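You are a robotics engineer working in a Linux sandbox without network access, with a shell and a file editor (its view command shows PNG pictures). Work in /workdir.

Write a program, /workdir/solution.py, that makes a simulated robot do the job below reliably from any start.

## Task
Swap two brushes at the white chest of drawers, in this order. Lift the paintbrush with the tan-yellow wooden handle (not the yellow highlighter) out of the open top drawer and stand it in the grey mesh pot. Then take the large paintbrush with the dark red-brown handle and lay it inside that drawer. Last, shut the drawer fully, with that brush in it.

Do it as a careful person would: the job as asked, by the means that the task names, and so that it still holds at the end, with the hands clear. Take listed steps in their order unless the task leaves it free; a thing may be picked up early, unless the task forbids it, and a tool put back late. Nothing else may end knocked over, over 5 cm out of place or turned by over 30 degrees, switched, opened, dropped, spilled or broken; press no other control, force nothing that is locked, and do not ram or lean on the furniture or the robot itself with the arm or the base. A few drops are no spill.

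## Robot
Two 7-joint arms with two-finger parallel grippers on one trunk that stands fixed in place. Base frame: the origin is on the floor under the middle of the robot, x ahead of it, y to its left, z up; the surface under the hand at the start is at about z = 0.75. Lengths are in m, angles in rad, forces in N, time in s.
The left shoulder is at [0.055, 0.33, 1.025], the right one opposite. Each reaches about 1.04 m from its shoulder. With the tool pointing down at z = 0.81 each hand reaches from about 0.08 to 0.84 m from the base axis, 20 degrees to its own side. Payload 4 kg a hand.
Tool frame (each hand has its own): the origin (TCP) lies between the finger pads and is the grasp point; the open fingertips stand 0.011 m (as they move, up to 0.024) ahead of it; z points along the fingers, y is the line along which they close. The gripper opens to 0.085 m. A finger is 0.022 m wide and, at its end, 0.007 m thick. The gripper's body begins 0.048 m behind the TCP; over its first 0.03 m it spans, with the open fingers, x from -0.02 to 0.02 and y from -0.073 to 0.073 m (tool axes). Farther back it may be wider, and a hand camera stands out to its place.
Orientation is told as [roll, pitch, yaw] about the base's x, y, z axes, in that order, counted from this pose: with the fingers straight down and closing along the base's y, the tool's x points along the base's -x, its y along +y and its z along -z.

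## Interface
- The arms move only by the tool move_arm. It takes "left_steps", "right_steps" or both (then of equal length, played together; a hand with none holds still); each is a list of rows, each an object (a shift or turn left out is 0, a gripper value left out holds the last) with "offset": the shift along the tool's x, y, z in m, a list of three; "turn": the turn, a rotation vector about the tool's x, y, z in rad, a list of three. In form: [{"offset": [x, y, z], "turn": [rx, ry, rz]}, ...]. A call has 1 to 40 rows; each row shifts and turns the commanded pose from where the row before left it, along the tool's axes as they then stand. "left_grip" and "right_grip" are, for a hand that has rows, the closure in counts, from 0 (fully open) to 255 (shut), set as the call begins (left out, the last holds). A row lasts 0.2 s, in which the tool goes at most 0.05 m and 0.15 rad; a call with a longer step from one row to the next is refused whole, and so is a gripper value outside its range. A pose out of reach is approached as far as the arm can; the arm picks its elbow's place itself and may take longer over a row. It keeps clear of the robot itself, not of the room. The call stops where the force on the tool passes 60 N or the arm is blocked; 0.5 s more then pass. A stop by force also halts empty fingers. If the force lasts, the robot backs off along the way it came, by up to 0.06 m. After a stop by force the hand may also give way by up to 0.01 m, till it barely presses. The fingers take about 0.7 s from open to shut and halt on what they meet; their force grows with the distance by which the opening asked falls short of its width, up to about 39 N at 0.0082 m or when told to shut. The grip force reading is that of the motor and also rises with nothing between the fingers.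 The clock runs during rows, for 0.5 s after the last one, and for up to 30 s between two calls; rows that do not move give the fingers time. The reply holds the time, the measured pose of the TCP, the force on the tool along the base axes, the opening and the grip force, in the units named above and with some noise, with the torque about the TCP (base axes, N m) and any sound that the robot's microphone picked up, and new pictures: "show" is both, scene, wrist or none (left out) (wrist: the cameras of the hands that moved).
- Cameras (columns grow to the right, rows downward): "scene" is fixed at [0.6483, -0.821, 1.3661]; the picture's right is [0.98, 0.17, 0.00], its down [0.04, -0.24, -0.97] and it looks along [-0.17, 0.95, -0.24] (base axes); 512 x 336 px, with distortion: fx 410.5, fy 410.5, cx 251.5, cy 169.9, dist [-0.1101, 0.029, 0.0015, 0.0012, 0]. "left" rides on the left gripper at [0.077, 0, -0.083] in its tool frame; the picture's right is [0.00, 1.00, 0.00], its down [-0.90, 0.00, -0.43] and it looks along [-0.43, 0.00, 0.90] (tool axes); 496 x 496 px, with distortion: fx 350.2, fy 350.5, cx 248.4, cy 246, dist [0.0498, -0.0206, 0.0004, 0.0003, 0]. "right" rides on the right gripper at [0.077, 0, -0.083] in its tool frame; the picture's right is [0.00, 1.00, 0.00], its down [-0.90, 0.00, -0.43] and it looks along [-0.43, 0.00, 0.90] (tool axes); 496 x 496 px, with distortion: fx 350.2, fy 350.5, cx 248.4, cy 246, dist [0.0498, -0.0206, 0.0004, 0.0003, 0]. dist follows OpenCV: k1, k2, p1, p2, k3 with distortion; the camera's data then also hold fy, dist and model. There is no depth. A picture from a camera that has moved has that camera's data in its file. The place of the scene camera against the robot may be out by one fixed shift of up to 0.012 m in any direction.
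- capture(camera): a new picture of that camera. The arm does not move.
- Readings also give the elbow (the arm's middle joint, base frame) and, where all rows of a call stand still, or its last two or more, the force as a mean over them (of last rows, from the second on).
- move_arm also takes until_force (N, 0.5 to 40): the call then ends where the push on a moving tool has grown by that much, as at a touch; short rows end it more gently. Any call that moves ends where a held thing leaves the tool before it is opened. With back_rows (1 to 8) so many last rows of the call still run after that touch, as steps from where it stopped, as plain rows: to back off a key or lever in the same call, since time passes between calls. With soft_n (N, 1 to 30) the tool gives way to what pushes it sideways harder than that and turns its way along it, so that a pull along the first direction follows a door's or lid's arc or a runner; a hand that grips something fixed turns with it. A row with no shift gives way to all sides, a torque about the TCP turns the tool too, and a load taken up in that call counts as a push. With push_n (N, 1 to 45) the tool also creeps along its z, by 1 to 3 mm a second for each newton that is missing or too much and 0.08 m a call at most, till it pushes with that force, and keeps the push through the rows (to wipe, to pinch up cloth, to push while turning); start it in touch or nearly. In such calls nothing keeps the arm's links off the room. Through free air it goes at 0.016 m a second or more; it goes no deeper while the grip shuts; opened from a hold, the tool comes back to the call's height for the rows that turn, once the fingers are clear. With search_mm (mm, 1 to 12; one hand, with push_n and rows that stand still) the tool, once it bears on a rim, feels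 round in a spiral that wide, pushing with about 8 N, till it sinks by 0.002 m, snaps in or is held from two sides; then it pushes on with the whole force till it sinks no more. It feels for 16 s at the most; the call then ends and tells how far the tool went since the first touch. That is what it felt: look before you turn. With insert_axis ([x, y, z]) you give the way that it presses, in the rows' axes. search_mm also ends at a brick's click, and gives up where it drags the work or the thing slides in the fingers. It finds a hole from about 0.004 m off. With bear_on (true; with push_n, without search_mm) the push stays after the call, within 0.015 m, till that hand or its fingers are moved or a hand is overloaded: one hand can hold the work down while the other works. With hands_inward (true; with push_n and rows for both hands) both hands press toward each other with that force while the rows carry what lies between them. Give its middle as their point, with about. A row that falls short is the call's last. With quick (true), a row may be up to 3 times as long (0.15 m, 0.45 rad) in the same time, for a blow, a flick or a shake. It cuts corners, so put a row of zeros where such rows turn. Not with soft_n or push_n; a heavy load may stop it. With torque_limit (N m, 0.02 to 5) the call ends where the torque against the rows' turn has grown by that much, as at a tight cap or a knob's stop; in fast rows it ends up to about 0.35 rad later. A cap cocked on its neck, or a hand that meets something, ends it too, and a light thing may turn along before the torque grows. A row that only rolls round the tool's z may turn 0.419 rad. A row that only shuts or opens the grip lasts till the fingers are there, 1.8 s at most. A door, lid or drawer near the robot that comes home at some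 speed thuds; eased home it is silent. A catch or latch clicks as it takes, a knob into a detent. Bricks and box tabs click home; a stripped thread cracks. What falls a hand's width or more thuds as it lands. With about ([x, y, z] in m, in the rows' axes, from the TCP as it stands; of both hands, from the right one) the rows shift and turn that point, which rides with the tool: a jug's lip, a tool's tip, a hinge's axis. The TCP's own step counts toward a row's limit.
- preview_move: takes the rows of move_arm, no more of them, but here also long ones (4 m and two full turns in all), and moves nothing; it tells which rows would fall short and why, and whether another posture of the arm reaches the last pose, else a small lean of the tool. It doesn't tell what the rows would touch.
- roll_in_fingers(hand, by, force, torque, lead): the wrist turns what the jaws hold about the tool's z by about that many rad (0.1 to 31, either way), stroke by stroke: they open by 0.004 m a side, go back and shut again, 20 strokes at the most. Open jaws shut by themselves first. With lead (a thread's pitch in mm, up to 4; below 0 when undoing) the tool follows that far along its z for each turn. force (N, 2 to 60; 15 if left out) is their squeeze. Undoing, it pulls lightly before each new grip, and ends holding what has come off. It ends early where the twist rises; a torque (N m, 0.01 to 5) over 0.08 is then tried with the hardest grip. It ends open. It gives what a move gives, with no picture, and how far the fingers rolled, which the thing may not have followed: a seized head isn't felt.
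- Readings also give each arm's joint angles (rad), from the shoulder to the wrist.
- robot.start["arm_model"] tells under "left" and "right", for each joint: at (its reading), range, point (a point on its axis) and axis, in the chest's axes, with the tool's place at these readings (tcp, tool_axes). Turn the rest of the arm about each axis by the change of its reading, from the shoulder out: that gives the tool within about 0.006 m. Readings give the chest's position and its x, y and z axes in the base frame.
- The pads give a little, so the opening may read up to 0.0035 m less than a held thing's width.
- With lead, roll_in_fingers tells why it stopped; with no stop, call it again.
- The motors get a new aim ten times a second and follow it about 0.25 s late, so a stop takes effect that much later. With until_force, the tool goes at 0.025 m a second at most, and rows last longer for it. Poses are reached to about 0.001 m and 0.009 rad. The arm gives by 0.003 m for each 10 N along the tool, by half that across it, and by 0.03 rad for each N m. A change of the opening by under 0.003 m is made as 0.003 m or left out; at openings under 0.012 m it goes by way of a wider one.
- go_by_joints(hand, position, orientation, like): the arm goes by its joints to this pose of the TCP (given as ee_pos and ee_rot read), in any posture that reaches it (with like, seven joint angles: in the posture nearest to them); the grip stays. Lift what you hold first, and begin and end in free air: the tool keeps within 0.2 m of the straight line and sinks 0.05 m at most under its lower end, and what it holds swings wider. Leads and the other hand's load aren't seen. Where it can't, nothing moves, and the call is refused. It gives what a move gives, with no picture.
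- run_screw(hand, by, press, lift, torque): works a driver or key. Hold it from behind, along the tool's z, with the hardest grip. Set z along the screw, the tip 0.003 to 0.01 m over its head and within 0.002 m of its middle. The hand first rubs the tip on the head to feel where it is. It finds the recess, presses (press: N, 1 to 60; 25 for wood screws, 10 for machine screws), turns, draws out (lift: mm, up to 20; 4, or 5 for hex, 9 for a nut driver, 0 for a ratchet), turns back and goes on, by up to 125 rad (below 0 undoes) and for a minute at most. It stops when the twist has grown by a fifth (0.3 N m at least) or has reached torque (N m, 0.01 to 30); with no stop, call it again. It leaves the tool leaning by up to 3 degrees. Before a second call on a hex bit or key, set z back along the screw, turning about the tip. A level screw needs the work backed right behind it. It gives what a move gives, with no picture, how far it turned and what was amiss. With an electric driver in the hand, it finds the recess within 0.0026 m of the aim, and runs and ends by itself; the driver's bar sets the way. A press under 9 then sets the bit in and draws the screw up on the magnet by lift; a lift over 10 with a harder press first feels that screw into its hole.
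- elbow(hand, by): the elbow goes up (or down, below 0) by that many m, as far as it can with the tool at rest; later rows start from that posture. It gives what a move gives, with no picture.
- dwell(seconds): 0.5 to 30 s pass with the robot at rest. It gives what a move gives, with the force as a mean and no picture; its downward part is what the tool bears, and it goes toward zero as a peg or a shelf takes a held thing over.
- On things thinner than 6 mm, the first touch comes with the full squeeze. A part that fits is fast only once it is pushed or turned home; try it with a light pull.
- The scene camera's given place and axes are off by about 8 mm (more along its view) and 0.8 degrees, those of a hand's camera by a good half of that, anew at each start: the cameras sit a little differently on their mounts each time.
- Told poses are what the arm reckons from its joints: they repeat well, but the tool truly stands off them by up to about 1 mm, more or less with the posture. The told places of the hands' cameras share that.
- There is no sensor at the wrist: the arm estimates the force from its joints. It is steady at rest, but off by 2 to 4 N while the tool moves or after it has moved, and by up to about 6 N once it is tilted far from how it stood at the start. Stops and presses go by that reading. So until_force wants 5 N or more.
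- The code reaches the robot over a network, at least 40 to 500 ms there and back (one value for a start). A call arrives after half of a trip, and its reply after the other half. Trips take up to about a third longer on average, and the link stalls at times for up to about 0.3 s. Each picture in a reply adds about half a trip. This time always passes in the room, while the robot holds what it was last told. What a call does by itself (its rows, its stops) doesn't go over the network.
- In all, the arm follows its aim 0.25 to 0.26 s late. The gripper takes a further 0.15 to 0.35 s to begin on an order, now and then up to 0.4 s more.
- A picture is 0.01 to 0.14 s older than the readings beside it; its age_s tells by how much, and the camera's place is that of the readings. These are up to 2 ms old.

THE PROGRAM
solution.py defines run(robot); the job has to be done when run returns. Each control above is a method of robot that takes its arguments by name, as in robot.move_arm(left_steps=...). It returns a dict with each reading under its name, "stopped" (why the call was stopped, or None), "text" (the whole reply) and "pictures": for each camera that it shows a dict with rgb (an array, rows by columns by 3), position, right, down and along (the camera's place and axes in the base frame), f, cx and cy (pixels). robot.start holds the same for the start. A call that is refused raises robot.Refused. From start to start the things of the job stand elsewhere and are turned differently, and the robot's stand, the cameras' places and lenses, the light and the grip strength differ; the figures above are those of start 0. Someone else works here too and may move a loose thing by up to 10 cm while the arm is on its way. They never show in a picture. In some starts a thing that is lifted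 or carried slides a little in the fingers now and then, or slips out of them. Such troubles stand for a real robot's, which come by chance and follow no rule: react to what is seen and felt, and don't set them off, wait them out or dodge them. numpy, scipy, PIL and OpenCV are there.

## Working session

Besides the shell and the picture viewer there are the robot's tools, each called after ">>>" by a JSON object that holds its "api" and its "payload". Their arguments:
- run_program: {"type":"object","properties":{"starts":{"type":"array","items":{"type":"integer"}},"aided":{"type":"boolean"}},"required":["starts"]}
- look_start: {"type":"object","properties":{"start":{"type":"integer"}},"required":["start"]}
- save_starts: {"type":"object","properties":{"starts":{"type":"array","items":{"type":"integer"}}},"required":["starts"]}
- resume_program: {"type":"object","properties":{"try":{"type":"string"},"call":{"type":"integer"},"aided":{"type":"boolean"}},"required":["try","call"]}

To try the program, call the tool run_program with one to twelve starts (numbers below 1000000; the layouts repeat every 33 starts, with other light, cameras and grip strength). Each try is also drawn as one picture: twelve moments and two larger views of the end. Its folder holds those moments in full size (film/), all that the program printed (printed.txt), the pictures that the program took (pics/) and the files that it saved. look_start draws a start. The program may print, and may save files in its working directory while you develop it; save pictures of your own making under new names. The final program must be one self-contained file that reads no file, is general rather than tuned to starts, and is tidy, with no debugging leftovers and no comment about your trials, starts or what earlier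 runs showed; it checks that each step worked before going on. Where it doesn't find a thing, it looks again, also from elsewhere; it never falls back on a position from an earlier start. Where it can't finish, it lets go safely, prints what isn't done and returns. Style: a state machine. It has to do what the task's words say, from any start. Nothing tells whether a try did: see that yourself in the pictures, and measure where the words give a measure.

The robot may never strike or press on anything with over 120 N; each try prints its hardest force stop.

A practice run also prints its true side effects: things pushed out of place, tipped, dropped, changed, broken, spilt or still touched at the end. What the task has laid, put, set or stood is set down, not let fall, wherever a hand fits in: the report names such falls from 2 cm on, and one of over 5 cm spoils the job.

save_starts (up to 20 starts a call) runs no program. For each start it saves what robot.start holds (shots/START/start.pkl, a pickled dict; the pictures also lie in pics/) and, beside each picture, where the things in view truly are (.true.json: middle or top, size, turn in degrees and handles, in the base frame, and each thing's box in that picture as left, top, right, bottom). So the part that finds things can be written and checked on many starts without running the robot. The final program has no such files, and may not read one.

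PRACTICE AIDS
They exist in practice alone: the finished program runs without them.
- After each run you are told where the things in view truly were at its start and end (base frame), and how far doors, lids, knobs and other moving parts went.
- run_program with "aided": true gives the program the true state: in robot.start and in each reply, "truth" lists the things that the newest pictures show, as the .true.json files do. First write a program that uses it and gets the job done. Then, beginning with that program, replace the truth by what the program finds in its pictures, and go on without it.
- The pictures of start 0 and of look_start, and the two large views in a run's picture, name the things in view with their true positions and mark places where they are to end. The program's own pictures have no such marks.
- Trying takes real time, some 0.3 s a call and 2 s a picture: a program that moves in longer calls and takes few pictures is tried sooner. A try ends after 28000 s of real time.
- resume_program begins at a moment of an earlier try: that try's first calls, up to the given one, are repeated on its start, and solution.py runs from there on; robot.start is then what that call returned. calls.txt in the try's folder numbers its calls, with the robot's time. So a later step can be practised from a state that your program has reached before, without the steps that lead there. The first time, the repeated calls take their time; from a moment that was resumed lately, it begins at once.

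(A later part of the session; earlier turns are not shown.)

View /workdir/v/l0.png

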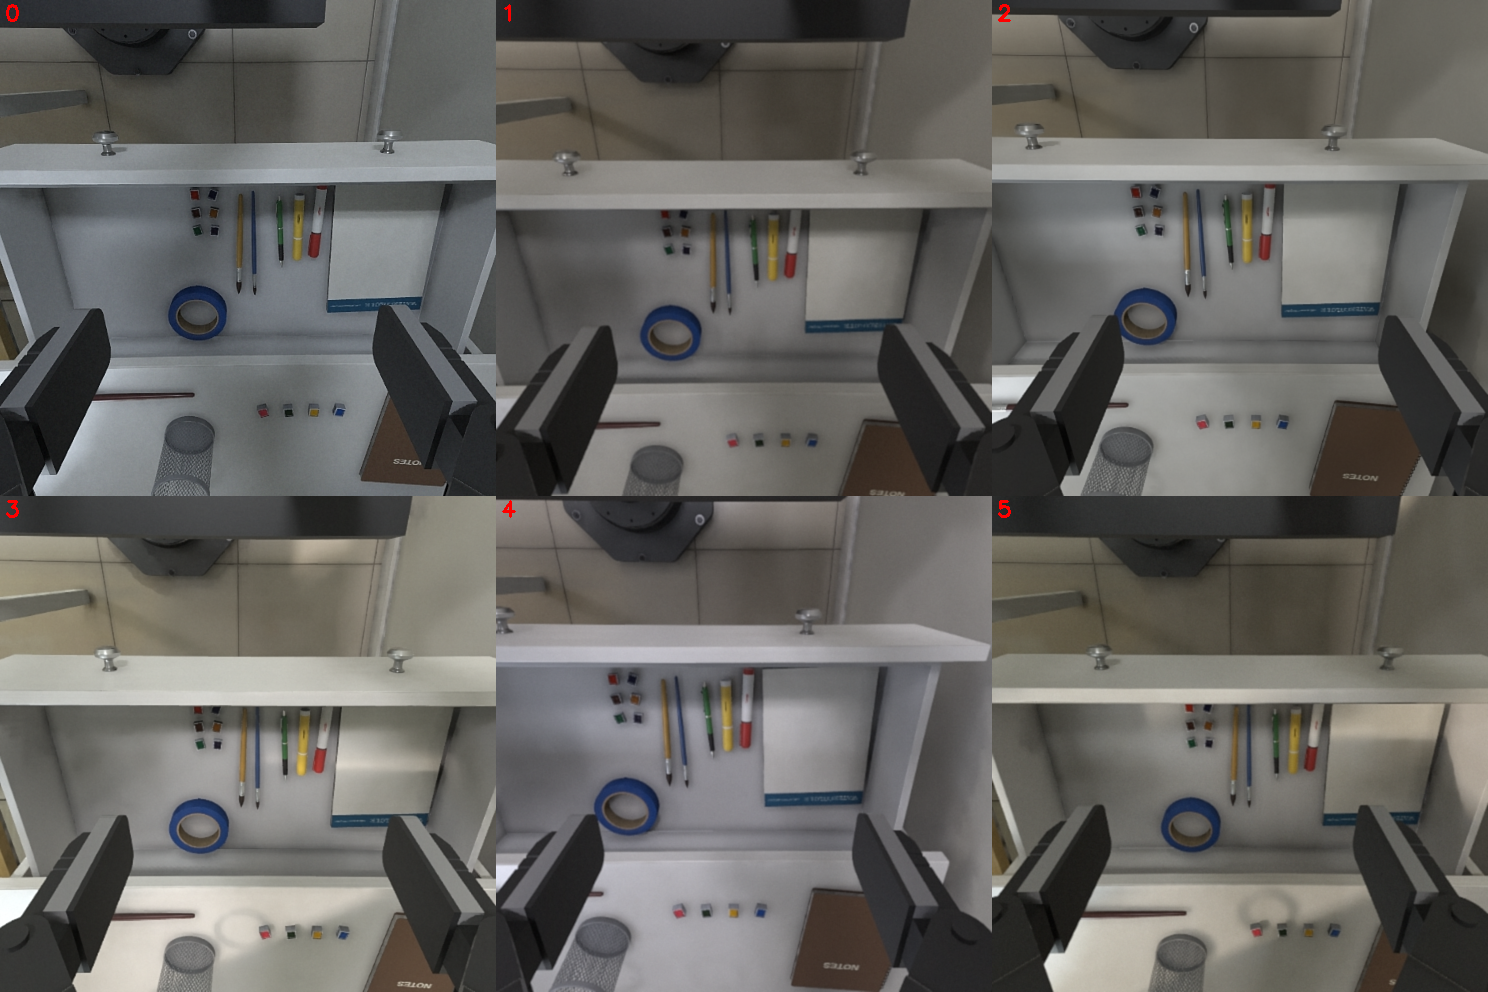

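View /workdir/v/s0.png

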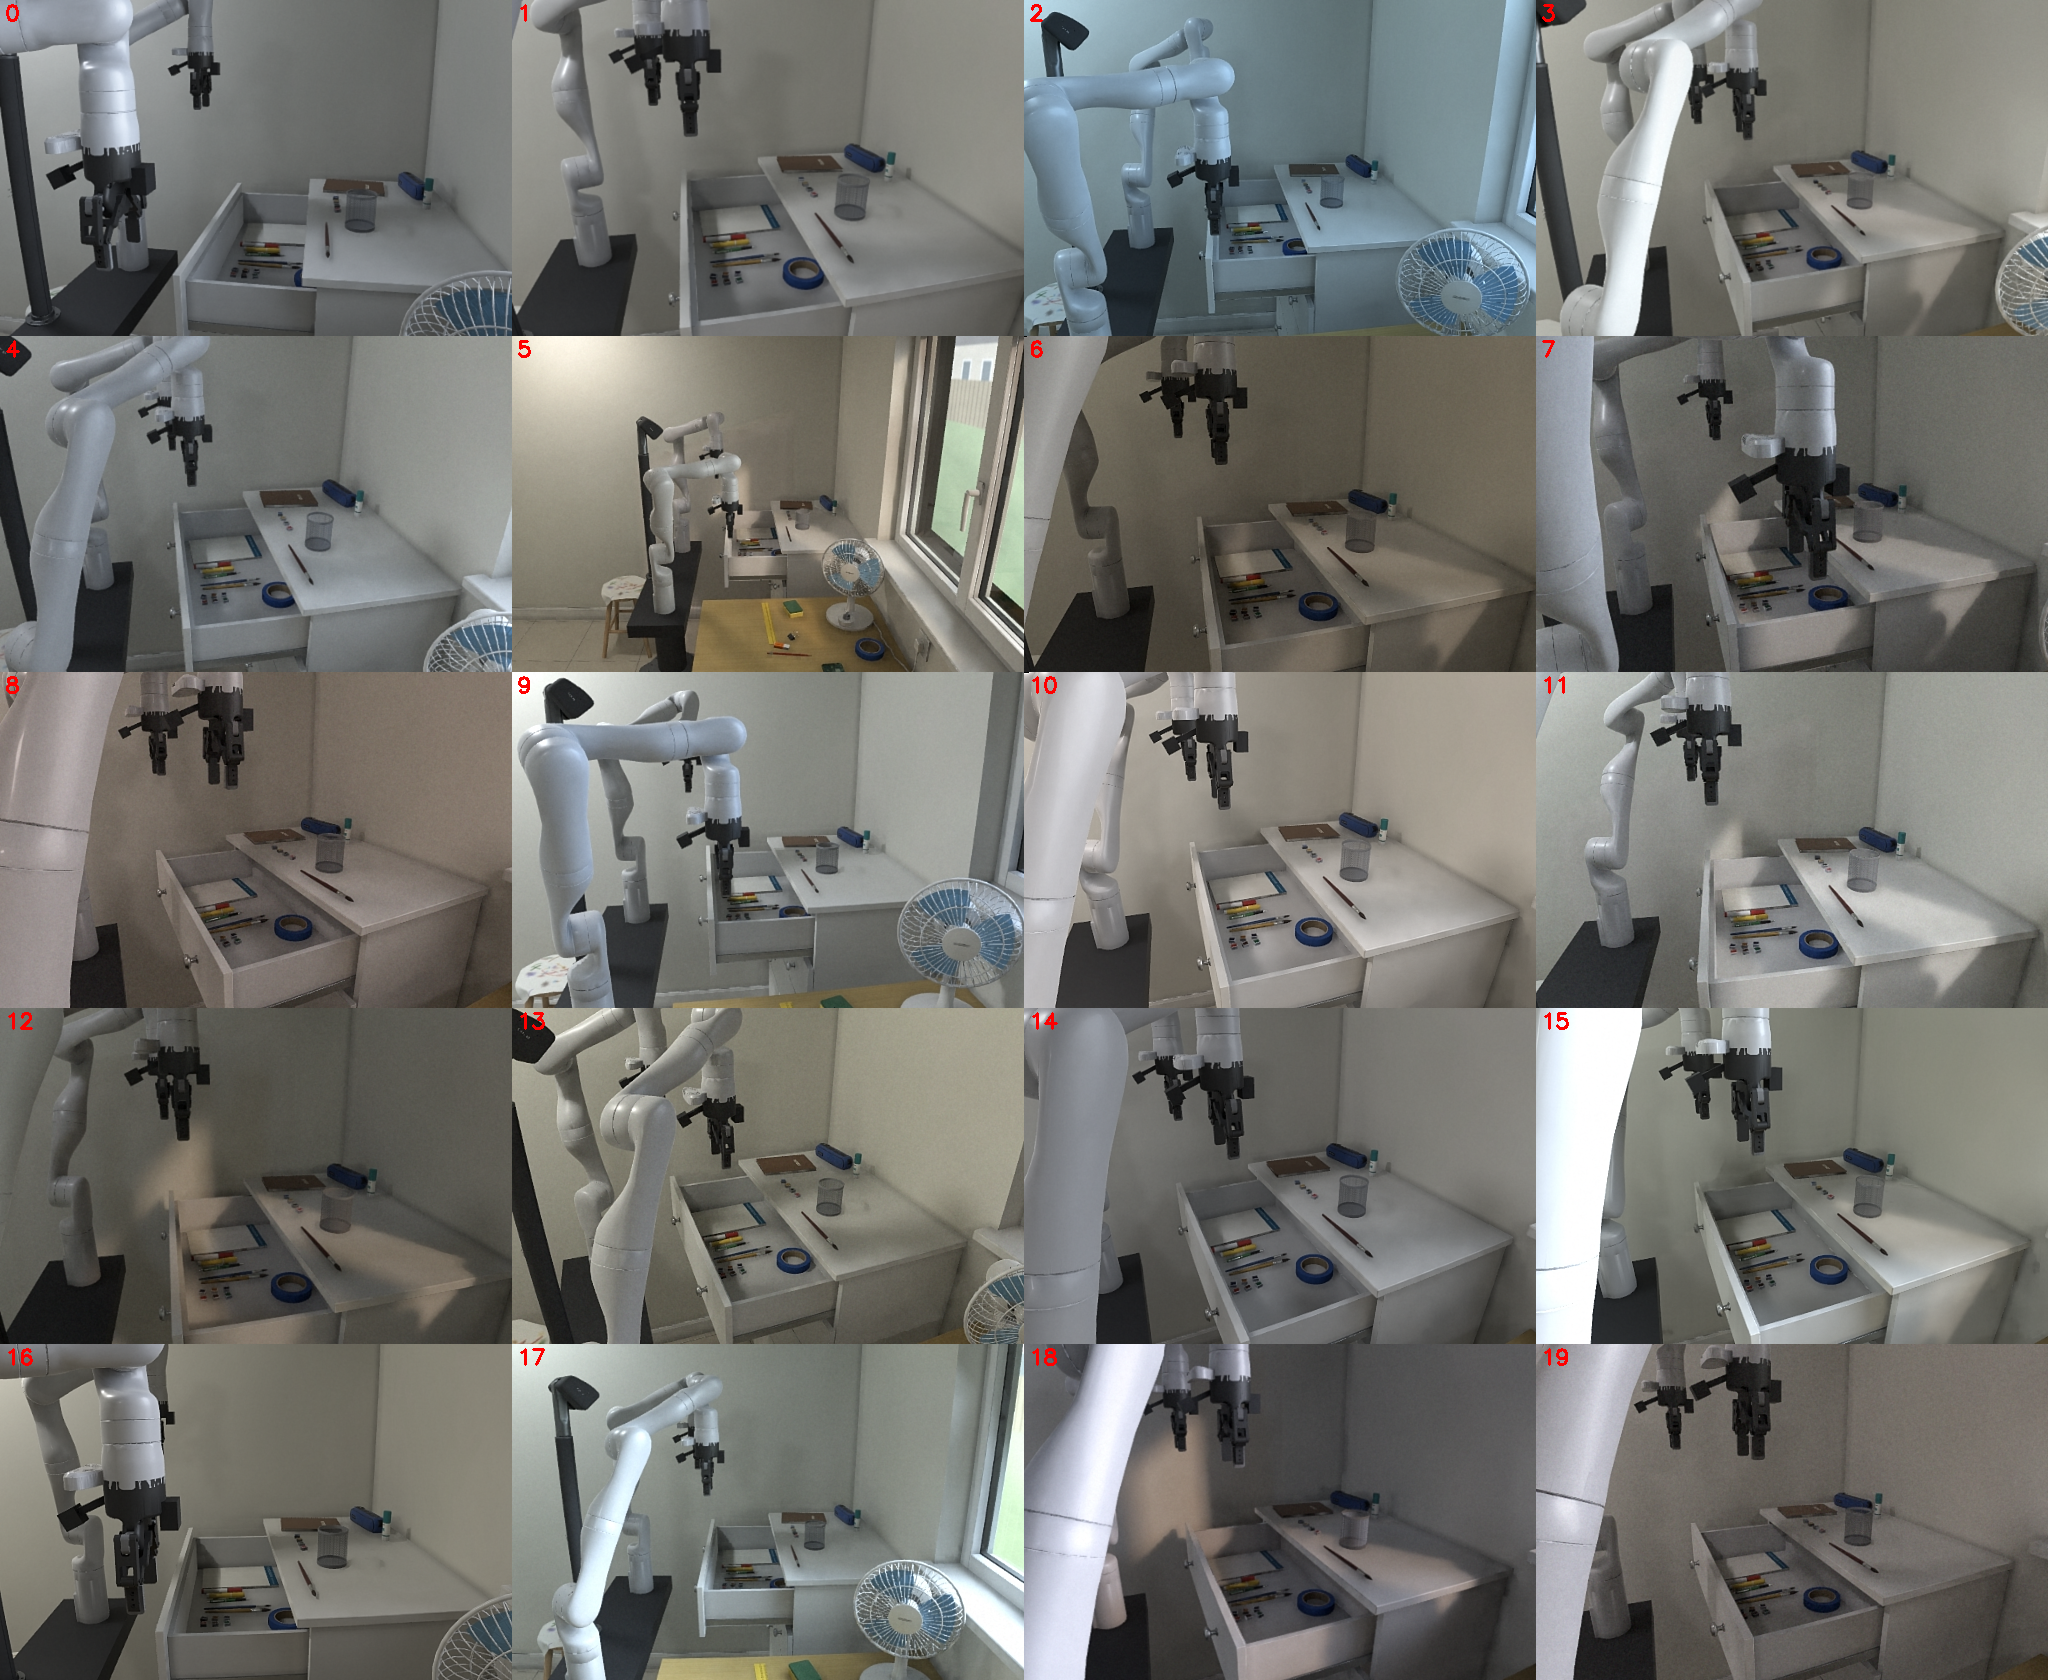

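```bash
cd /workdir; mkdir -p exp; cat > exp/base.py <<'E'
import numpy as np, cv2, pickle
from scipy.spatial.transform import Rotation as Rot
DOWN=np.diag([-1.,1.,-1.])
def ori(pitch=0,yaw=0,roll=0):
    return Rot.from_euler('xyz',[roll,pitch,yaw],degrees=True).as_matrix()@DOWN
class B:
    def __init__(s,robot):
        s.r=robot; s.last=robot.start; s.log=[]
    def pose(s,h):
        return np.array(s.last[h+'_ee_pos'],float), Rot.from_euler('xyz',s.last[h+'_ee_rot']).as_matrix()@DOWN
    def rows(s,h,p,R,step=0.04,turn=0.12):
        p0,R0=s.pose(h)
        rv=Rot.from_matrix(R0.T@R).as_rotvec(); p=np.array(p,float)
        n=int(max(1,np.ceil(np.linalg.norm(p-p0)/step),np.ceil(np.linalg.norm(rv)/turn)))
        out=[]
        for i in range(n):
            Ri=R0@Rot.from_rotvec(rv*i/n).as_matrix()
            out.append({'offset':(Ri.T@(p-p0)/n).tolist(),'turn':(rv/n).tolist()})
        return out
    def go(s,h,p,R,step=0.04,turn=0.12,grip=None,tag='',**k):
        rows=s.rows(h,p,R,step,turn)
        if grip is not None:k[h+'_grip']=grip
        for i in range(0,len(rows),40):
            s.last=s.r.move_arm(**{h+'_steps':rows[i:i+40]},**k)
            if s.last['stopped']:break
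        q,Q=s.pose(h)
        print(tag,h,'t',s.last['t'],'at',q,s.last[h+'_ee_rot'],'err %.4f %.3f'%(np.linalg.norm(q-p),Rot.from_matrix(Q.T@R).magnitude()),'F',s.last[h+'_force'],'op',s.last[h+'_opening'],s.last[h+'_finger_force'],'J',s.last[h+'_joint angles'],'stop',s.last['stopped'])
    def grip(s,h,g):
        s.last=s.r.move_arm(**{h+'_steps':[{}],h+'_grip':g})
        print('grip',g,s.last[h+'_opening'],s.last[h+'_finger_force'],s.last['stopped'])
    def cap(s,c,tag=''):
        r=s.r.capture(camera=c); s.log.append((tag,c,r)); return r
    def truth(s,r=None):
        t=(r or s.r.start)['truth']
        return {x['name']:x for x in t}
    def save(s):
        pickle.dump(s.log,open('log.pkl','wb'))
E
cat > exp/e1.py <<'E'
def run(robot):
    b=B(robot); T=b.truth()
    m=np.array(T['mop paintbrush']['centre']); pot=np.array(T['brush pot']['centre'])
    b.go('right',[0.37,-0.335,1.25],ori())
    for i,(d,pi,ya) in enumerate([((-0.17,0,0.45),0,0),((-0.05,0,0.45),0,0),((0.08,-0.05,0.45),0,0),((0.12,-0.15,0.42),10,0),((0.0,-0.12,0.35),20,0),((0.0,0.1,0.35),20,0),((0.0,0.0,0.25),0,0)]):
        b.go('left',m+d,ori(pi,ya)); r=b.cap('left','s%d'%i)
    print(r.keys()); print(r['text'])
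    for g in (100,150,170,180,190,200,255,178):
        b.grip('left',g); b.cap('left','g%d'%g)
    b.go('left',[0.45,0.15,1.15],ori())
    # right camera looks at the left hand from the side
    b.go('right',[0.45,-0.12,1.2],ori(-60,90)); b.cap('right','side'); b.cap('scene','side')
    b.go('left',[0.45,0.15,1.15],ori(0,-90)); b.cap('right','side2')
    b.go('left',[0.45,0.15,1.15],ori(0,0))
    b.go('right',[0.37,-0.335,1.25],ori())
    b.go('left',pot+[-0.1,0,0.25],ori(-45)); b.cap('left','p45'); b.cap('scene','p45')
    b.go('left',pot+[0,0,0.25],ori(-80)); b.cap('left','p80'); b.cap('scene','p80')
    b.go('left',pot+[0,0,0.15],ori(-80)); b.cap('left','p80b'); b.cap('scene','p80b')
    b.save()
E
cat exp/base.py exp/e1.py > solution.py
```

```text
(no output)
```

>>> {"api": "run_program", "payload": {"starts": [0], "aided": true}}

```text
start 0: the program ran to its end; ended at 63 s after 48 calls; force stops 0; side effects: none; picture: runs/002_start0/film.png
truly, at the start (base frame, m): mop paintbrush middle [0.51, 0.334, 0.775], turned -2.0 degrees; brush pot middle [0.765, 0.25, 0.999], turned -90.0 degrees; large round paintbrush middle [0.675, 0.149, 0.955], turned -90.0 degrees; top supply chest drawer inside top [0.539, 0.35, 0.769], turned -90.0 degrees; top supply chest drawer middle [0.478, 0.35, 0.81], slid to 0.3 (shut 0.0, open 0.343); ruler middle [0.535, -0.365, 0.751], turned -87.0 degrees
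truly, at the end (base frame, m): mop paintbrush middle [0.51, 0.334, 0.775], turned -2.0 degrees; brush pot middle [0.765, 0.25, 0.999], turned -90.0 degrees; large round paintbrush middle [0.675, 0.149, 0.955], turned -90.0 degrees; top supply chest drawer inside top [0.539, 0.35, 0.769], turned -90.0 degrees; top supply chest drawer middle [0.478, 0.35, 0.81], slid to 0.3 (shut 0.0, open 0.343); spare rose paint pan middle [0.71, 0.37, 0.955], turned -72.0 degrees; spare sap green paint pan middle [0.71, 0.41, 0.955], turned -82.0 degrees; spare lemon yellow paint pan middle [0.71, 0.45, 0.955], turned -92.0 degrees; glue stick middle [0.99, 0.44, 0.998], turned -90.0 degrees; spare masking tape middle [0.649, 0.25, 0.782], turned -90.0 degrees; notebook middle [0.78, 0.63, 0.956], turned -96.0 degrees; pencil case middle [0.981, 0.595, 0.98], turned -82.0 degrees
truly, parts that move: top supply chest drawer slides from 0 (shut) to 343 (open) mm: 300 at the start, 300 to 300 on the way, 300 at the end
F [0.1, -0.1, -0.6] op 0.0852 0.2 J [-3.009, -0.527, -2.793, 0.574, -0.194, 2.056, -3.063] stop None
 left t 10.5 at [0.5496 0.2966 1.2207] [0.002, -0.004, 0.001] err 0.1407 0.179 F [1.5, -1.0, 1.1] op 0.0852 0.1 J [-2.998, -0.529, -2.787, 0.585, -0.195, 2.046, -3.067] stop None
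 left t 12.0 at [0.5422 0.2838 1.2043] [0.002, 0.049, -0.009] err 0.1104 0.300 F [1.4, -0.8, 0.2] op 0.0852 0.0 J [-2.941, -0.541, -2.714, 0.632, -0.232, 2.049, -3.058] stop None
 left t 14.0 at [0.5259 0.3529 1.1646] [0.002, 0.185, -0.004] err 0.0916 0.164 F [1.7, -1.0, -0.5] op 0.0852 0.0 J [-3.06, -0.574, -2.704, 0.731, -0.197, 2.054, -2.901] stop None
 left t 16.1 at [0.5098 0.334  1.026 ] [-0.003, -0.002, 0.0] err 0.0010 0.004 F [1.0, -0.9, 0.8] op 0.0852 0.1 J [-2.604, -0.487, -2.194, 1.464, -0.401, 1.391, -2.716] stop None
dict_keys(['stopped', 'text', 'taken', 'truth', 'pictures'])
taken
grip 100 0.0524 0.1 None
grip 150 0.0352 0.0 None
grip 170 0.0284 0.1 None
grip 180 0.0252 0.1 None
grip 190 0.0213 0.0 None
grip 200 0.0184 0.0 None
grip 255 0.0 29.0 None
grip 178 0.026 0.1 None
 left t 34.6 at [0.451  0.1504 1.1496] [-0.002, -0.002, 0.0] err 0.0011 0.003 F [0.6, -1.8, -0.2] op 0.026 0.0 J [-2.037, -0.527, -1.775, 1.169, -0.536, 1.817, -3.054] stop None
 right t 39.5 at [ 0.4493 -0.1207  1.1999] [0.0, -1.043, 1.571] err 0.0010 0.004 F [1.7, 1.5, -0.7] op 0.0852 0.1 J [-0.152, 1.529, -3.058, 1.614, 1.382, 2.0, 3.063] stop None
 left t 44.7 at [0.4494 0.1482 1.1495] [-0.003, 0.003, -1.566] err 0.0020 0.006 F [1.8, 0.3, 0.6] op 0.026 0.0 J [-2.162, -0.401, -2.154, 1.168, -0.335, 1.738, -1.663] stop None
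 left t 48.9 at [0.4497 0.1502 1.1494] [0.0, -0.004, 0.002] err 0.0007 0.004 F [0.6, -0.1, -0.9] op 0.026 0.1 J [-2.026, -0.525, -1.77, 1.175, -0.531, 1.812, -3.058] stop None
 right t 53.6 at [ 0.3712 -0.3339  1.2492] [0.007, -0.003, 0.005] err 0.0018 0.009 F [-0.1, -0.8, 0.0] op 0.0852 0.1 J [-1.04, 0.422, -1.777, 1.134, 0.464, 2.044, 2.618] stop None
 left t 55.8 at [0.6661 0.2492 1.2497] [0.003, -0.781, -0.007] err 0.0015 0.007 F [1.0, 1.1, -0.5] op 0.026 0.0 J [-2.135, -0.522, -1.583, 1.241, -0.845, 1.126, -2.724] stop None
 left t 60.0 at [0.7648 0.2501 1.2483] [-0.005, -1.4, 0.007] err 0.0007 0.004 F [-0.3, 2.3, 0.9] op 0.026 0.1 J [-2.171, -0.56, -1.859, 1.672, -2.246, 0.405, -1.365] stop None
 left t 62.4 at [0.7648 0.2504 1.149 ] [-0.009, -1.401, 0.011] err 0.0004 0.005 F [0.3, 2.5, 0.9] op 0.026 0.0 J [-2.178, -0.82, -1.768, 1.847, -2.574, 0.677, -1.255] stop None
```

```bash
cd /workdir; ls runs/002_start0 runs/002_start0/pics | head -30; head -4 runs/002_start0/printed.txt | cut -c1-250; cat > vl.py <<'E'
import sys,pickle,cv2,numpy as np
log=pickle.load(open(sys.argv[1]+'/log.pkl','rb')); cols=int(sys.argv[2]); sel=sys.argv[3:]
ims=[]
for tag,c,r in log:
    if sel and tag not in sel and tag+':'+c not in sel: continue
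    im=r['pictures'][c]['rgb'][:,:,::-1].copy()
    o=np.zeros((496,512,3),np.uint8); o[:im.shape[0],:im.shape[1]]=im
    cv2.putText(o,tag,(5,20),0,0.7,(0,0,255),2); ims.append(o)
while len(ims)%cols: ims.append(ims[0]*0)
cv2.imwrite('v/a.png',np.vstack([np.hstack(ims[i:i+cols]) for i in range(0,len(ims),cols)]))
E
python3 vl.py runs/002_start0 3 s1 s3 s6 g178 side side2 p45:left p80b
```

```text
runs/002_start0:
calls.txt
film
film.png
log.pkl
pics
printed.txt
solution.py

runs/002_start0/pics:
000_left.json
000_left.png
000_right.json
000_right.png
000_scene.json
000_scene.png
003_left.json
003_left.png
006_left.json
006_left.png
008_left.json
008_left.png
010_left.json
010_left.png
013_left.json
013_left.png
015_left.json
015_left.png
018_left.json
018_left.png
 right t 1.5 at [ 0.3698 -0.335   1.2504] [0.002, -0.002, 0.0] err 0.0004 0.003 F [0.2, -0.2, 0.9] op 0.0852 0.0 J [-1.065, 0.379, -1.716, 1.131, 0.421, 2.028, 2.676] stop None
 left t 2.7 at [0.339  0.3343 1.2249] [-0.002, 0.005, 0.002] err 0.0010 0.006 F [1.2, -0.9, 0.3] op 0.0852 0.1 J [-1.592, -0.164, -1.253, 1.307, -0.164, 1.888, -2.852] stop None
 left t 5.7 at [0.4601 0.3329 1.2266] [0.002, -0.005, 0.0] err 0.0019 0.005 F [1.3, 0.1, -1.5] op 0.0852 0.1 J [-2.51, -0.44, -1.803, 0.969, -0.478, 2.012, -2.677] stop None
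 left t 8.3 at [0.548  0.2999 1.2242] [0.002, -0.002, 0.001] err 0.0449 0.003 F [0.1, -0.1, -0.6] op 0.0852 0.2 J [-3.009, -0.527, -2.793, 0.574, -0.194, 2.056, -3.063] stop None
```

View /workdir/v/a.png

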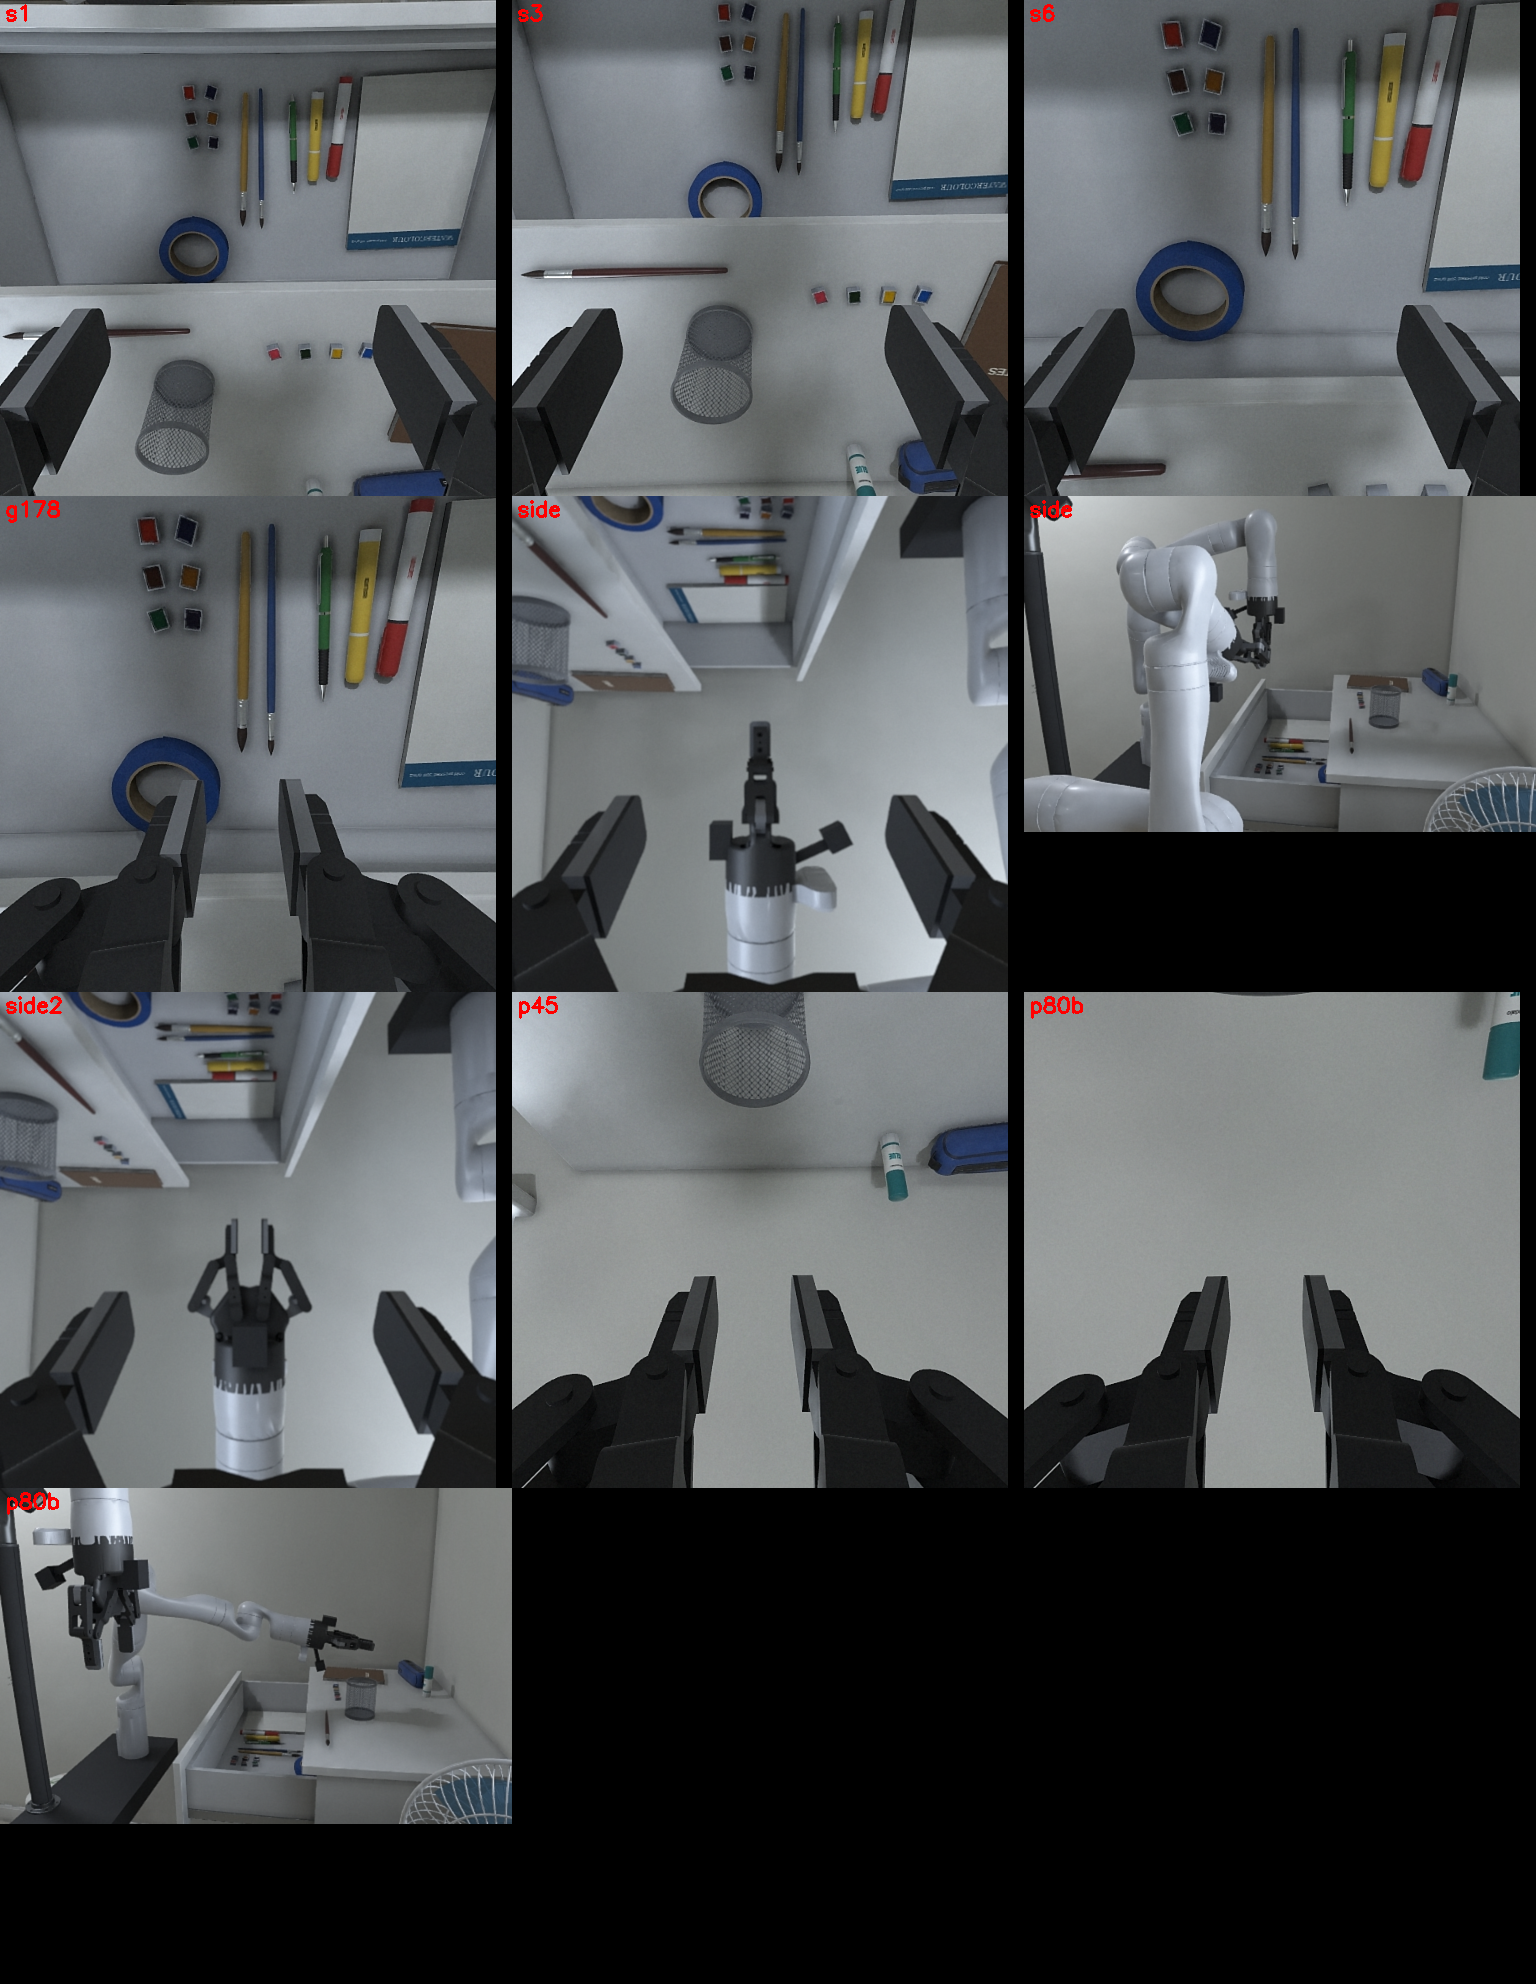

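```bash
cd /workdir; cat > geo.py <<'E'
import numpy as np,cv2,pickle
class Cam:
    def __init__(s,p):
        s.rgb=p['rgb']; s.pos=np.array(p['position'],float)
        s.R=np.column_stack([p['right'],p['down'],p['along']]).astype(float)
        s.K=np.array([[p['f'],0,p['cx']],[0,p.get('fy',p['f']),p['cy']],[0,0,1.]]); s.d=np.array(p.get('dist',np.zeros(5)),float)
    def proj(s,P):
        P=np.array(P,float); c=(P.reshape(-1,3)-s.pos)@s.R
        return cv2.projectPoints(c,np.zeros(3),np.zeros(3),s.K,s.d)[0].reshape(P.shape[:-1]+(2,))
    def ray(s,uv):
        n=cv2.undistortPoints(np.array(uv,float).reshape(-1,1,2),s.K,s.d).reshape(-1,2)
        return np.c_[n,np.ones(len(n))]@s.R.T
    def hit(s,uv,ax,val):
        r=s.ray(uv); return s.pos+r*((val-s.pos[ax])/r[:,ax])[:,None]
def load(run):
    return {t+':'+c:Cam(r['pictures'][c]) for t,c,r in pickle.load(open(run+'/log.pkl','rb'))}
E
python3 - <<'E'
from geo import *
np.set_printoptions(precision=4,suppress=True)
L=load('runs/002_start0')
ims=[]
for k,tcp in (('side:right',(0.451,0.1504,1.1496)),('side2:right',(0.4494,0.1482,1.1495))):
    c=L[k]
    xs=np.arange(-0.13,0.13,0.0005); zs=np.arange(0.24,-0.04,-0.0005)
    X,Z=np.meshgrid(xs,zs); P=np.stack([X+tcp[0],X*0+tcp[1],Z+tcp[2]],-1)
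    uv=c.proj(P).astype(np.float32); im=cv2.remap(c.rgb[:,:,::-1],uv[...,0],uv[...,1],1)
    im=(255*(im/255.)**0.6).astype(np.uint8)
    for x in np.arange(-0.12,0.13,0.02):
        j=int((x+0.13)/0.0005); im[:,j]=im[:,j]*0.6+np.array([0,0,100]); cv2.putText(im,'%d'%round(x*100),(j,12),0,0.4,(255,0,0))
    for z in np.arange(-0.02,0.24,0.02):
        j=int((0.24-z)/0.0005); im[j]=im[j]*0.6+np.array([0,0,100]); cv2.putText(im,'%d'%round(z*100),(0,j),0,0.4,(255,0,0))
    ims.append(im)
cv2.imwrite('v/a.png',np.hstack(ims))
# cross-section of edges: accumulate vertical gradient over y
xs=np.arange(0.25,1.1,0.001); zs=np.arange(1.0,0.7,-0.001)
X,Z=np.meshgrid(xs,zs); acc=[]
for k in ['s0:left','s1:left','s3:left','s5:left','s6:left']:
    c=L[k]; g=cv2.GaussianBlur(np.log(c.rgb.mean(2).astype(np.float32)+5),(0,0),0.8); gy=cv2.Sobel(g,cv2.CV_32F,0,1)/8
    st=[]
    for y in np.arange(0.25,0.46,0.01):
        uv=c.proj(np.stack([X,X*0+y,Z],-1)).astype(np.float32); st.append(cv2.remap(gy,uv[...,0],uv[...,1],1))
    acc.append(np.sqrt(np.abs(np.median(st,0))))
a=np.sum(acc,0); a=(a/a.max()*255).astype(np.uint8); a=cv2.cvtColor(cv2.resize(a,None,fx=2,fy=2),cv2.COLOR_GRAY2BGR)
for x in np.arange(0.3,1.1,0.05): cv2.putText(a,'|%.2f'%x,(int((x-0.25)*2000),590),0,0.4,(0,255,255))
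for z in np.arange(0.75,1.0,0.025): cv2.putText(a,'_%.3f'%z,(0,int((1-z)*2000)),0,0.4,(0,255,255))
cv2.imwrite('v/b.png',a[:,:1100])
E
```

```text
(no output)
```

View /workdir/v/a.png

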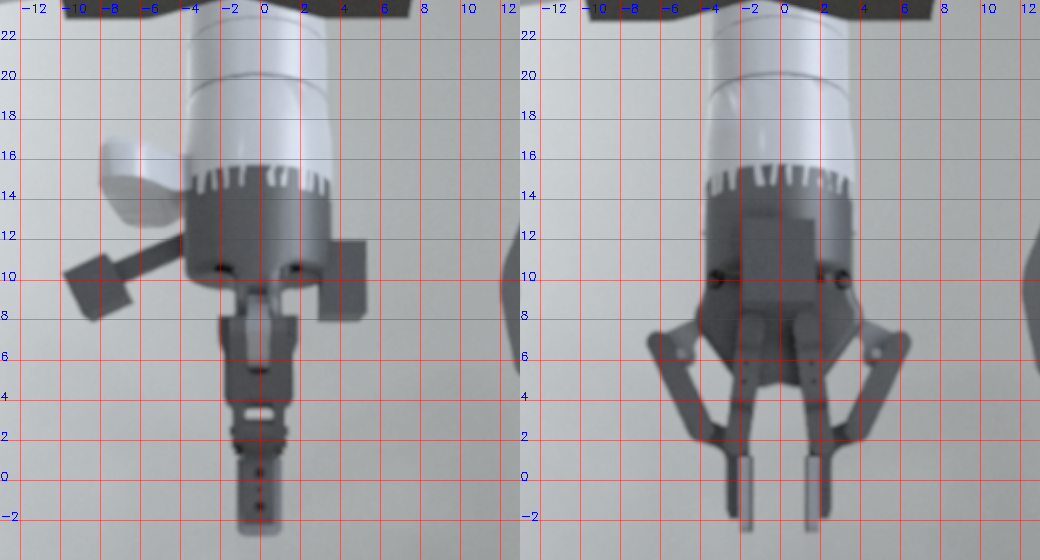

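View /workdir/v/b.png

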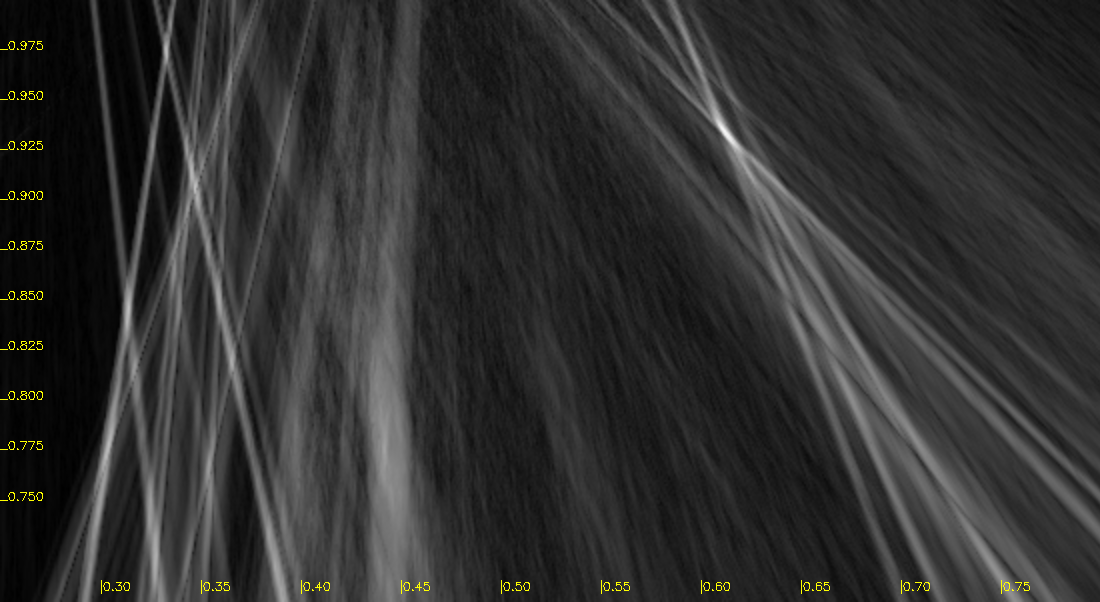

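```bash
cd /workdir; cat > exp/e2.py <<'E'
def run(robot):
    b=B(robot)
    try: job(b,robot)
    finally: b.save()
def job(b,robot):
    T=b.truth()
    def see(c,tag):
        r=b.cap(c,tag); r['pose']={h:b.pose(h) for h in ('left','right')}; r['opening']=b.last['left_opening']
        for k,v in b.truth(r).items():
            if k in T and 'centre' in v and np.linalg.norm(np.subtract(v['centre'],T[k]['centre']))>0.004 and ('brush' in k): print('   ',tag,k,v['centre'],v['yaw'],v['tilt'],v['foot_top_z'])
            T[k]=v
    b.log.append(('start','left',robot.start))
    yc=T['top supply chest drawer']['centre'][1]; fx=T['top supply chest drawer']['handles'][0][0]+0.017
    p0=b.pose('left')[0]
    b.go('right',[0.37,-0.335,1.24],ori())
    b.go('left',[0.44,p0[1],1.22],ori(-3)); see('left','v1')
    b.go('left',[fx+0.22,yc-0.13,1.20],ori(-15,-15)); see('left','v2')
    def axis(n):
        a=np.radians(T[n]['yaw']); return np.array([np.cos(a),np.sin(a),0])
    n='mop paintbrush'
    def gp(): return np.array(T[n]['centre'])+0.033*axis(n)
    b.go('left',gp()+[-0.02,0,0.25],ori(0,T[n]['yaw']),grip=192); see('left','m25')
    b.go('left',gp()+[0,0,0.10],ori(0,T[n]['yaw'])); see('left','m10')
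    b.go('left',gp()+[0,0,0.05],ori(0,T[n]['yaw'])); see('left','m05')
    R=ori(0,T[n]['yaw']); g=gp()
    b.go('left',g+[0,0,0.028],R,step=0.005,until_force=6)
    b.go('left',g+[0,0,0.010],R,step=0.0015,until_force=6,tag='touch')
    print(b.last['text'])
    p=b.pose('left')[0]; b.go('left',p+[0,0,0.003],R); b.grip('left',255); see('left','mg')
    p=b.pose('left')[0]; b.go('left',p+[0,0,0.05],R,step=0.015); see('left','ml')
    b.go('left',[p[0]-0.02,p[1],1.05],R,step=0.03)
    pot=np.array(T['brush pot']['centre']); 
    print(robot.preview_move(left_steps=b.rows('left',pot+[0,0,0.5],ori(0,40),9,9)))
    b.go('left',pot+[-0.13,0,0.22],ori(-45),step=0.03); see('left','p1')
    pot=np.array(T['brush pot']['centre']); 
    a=np.radians(55)
    b.go('right',pot+[-0.27*np.cos(a),-0.27*np.sin(a),0.27],ori(-55,55)); see('right','o0')
    th=np.radians(15); d=np.array([np.sin(th),0,np.cos(th)]); R=ori(-75)
    foot=pot+[-0.02,0,-0.044]
    b.go('left',foot+d*(0.131+0.125),R,step=0.03); see('right','o1'); see('left','o1')
    pot=np.array(T['brush pot']['centre']); foot=pot+[-0.02,0,-0.044]
    b.go('left',foot+d*(0.131+0.125),R,step=0.03)
    b.go('left',foot+d*(0.131+0.012),R,step=0.005,until_force=6); see('right','o2'); see('left','o2')
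    b.go('left',foot+d*(0.131-0.008),R,step=0.0015,until_force=6,tag='touch'); 
    p=b.pose('left')[0]+0.002*d; f=p-0.131*d; th=np.radians(24); d=np.array([np.sin(th),0,np.cos(th)]); R=ori(-66)
    b.go('left',f+0.131*d,R,step=0.01,turn=0.04); see('right','o3')
    b.grip('left',160); 
    b.go('left',f+0.131*d-0.09*R[:,2],R,step=0.015); see('right','o4'); see('left','o4')
    b.go('left',pot+[-0.2,-0.03,0.2],ori(-30,-10),grip=0); see('left','p2')
    b.go('right',[0.37,-0.335,1.24],ori())
    n='large round paintbrush'
    def lo(roll): # lean 15 deg along brush, roll about it
        return ori(-15,T[n]['yaw'],0) if roll==0 else Rot.from_rotvec(axis(n)*np.radians(roll)).as_matrix()@ori(-15,T[n]['yaw'])
    g=np.array(T[n]['centre'])
    b.go('left',g+[-0.06,0.03,0.16],lo(20),grip=160); see('left','l16')
    g=np.array(T[n]['centre']); R=lo(8)
    b.go('left',g-0.06*R[:,2],R); see('left','l06')
    g=np.array(T[n]['centre']); R=lo(8)
    b.go('left',g-0.06*R[:,2],R)
    b.go('left',g-0.033*R[:,2],R,step=0.005,until_force=6)
    b.go('left',g-0.012*R[:,2],R,step=0.0015,until_force=6,tag='touch')
    p=b.pose('left')[0]; b.go('left',p+[0,0,0.003],R); b.grip('left',255); see('left','lg')
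    p=b.pose('left')[0]; hz=p[2]-0.95; b.go('left',p+[0,0,0.04],R,step=0.015); see('left','ll')
    R=ori(-15,-25); q=np.array([fx+0.17,yc-0.2,0.769+hz])
    b.go('left',[q[0],q[1],1.03],R,step=0.03); see('left','d1')
    b.go('left',q+[0,0,0.06],R,step=0.03); see('left','d2')
    b.go('left',q+[0,0,0.01],R,step=0.005,until_force=6)
    b.go('left',q+[0,0,-0.008],R,step=0.0015,until_force=6,tag='touch')
    p=b.pose('left')[0]; b.go('left',p+[0,0,0.002],R); b.grip('left',170)
    b.go('left',q+[0,0,0.26],R,step=0.03); b.grip('left',0); see('left','d3')
    y=yc-0.12
    b.go('left',[fx-0.045,y,1.0],ori(-5,-20),grip=255)
    b.go('left',[fx-0.045,y,0.89],ori(-5,-20),step=0.02,until_force=10)
    b.go('left',[fx-0.005,y,0.89],ori(-5,-20),step=0.004)
    b.go('left',[fx+0.12,y,0.885],ori(-35,-10),step=0.01,turn=0.05)
    b.go('left',[fx+0.25,y,0.87],ori(-55,0),step=0.01,turn=0.05)
    b.go('left',[fx+0.30,y,0.87],ori(-55,0),step=0.002,until_force=15,tag='home')
    print(b.last['text'])
    b.go('left',[fx+0.2,y,0.9],ori(-55,0),grip=0); see('left','c0')
    b.go('left',[fx+0.2,yc-0.05,1.15],ori(-10,-10)); see('left','c1')
E
cat exp/base.py exp/e2.py > solution.py
```

```text
(no output)
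```

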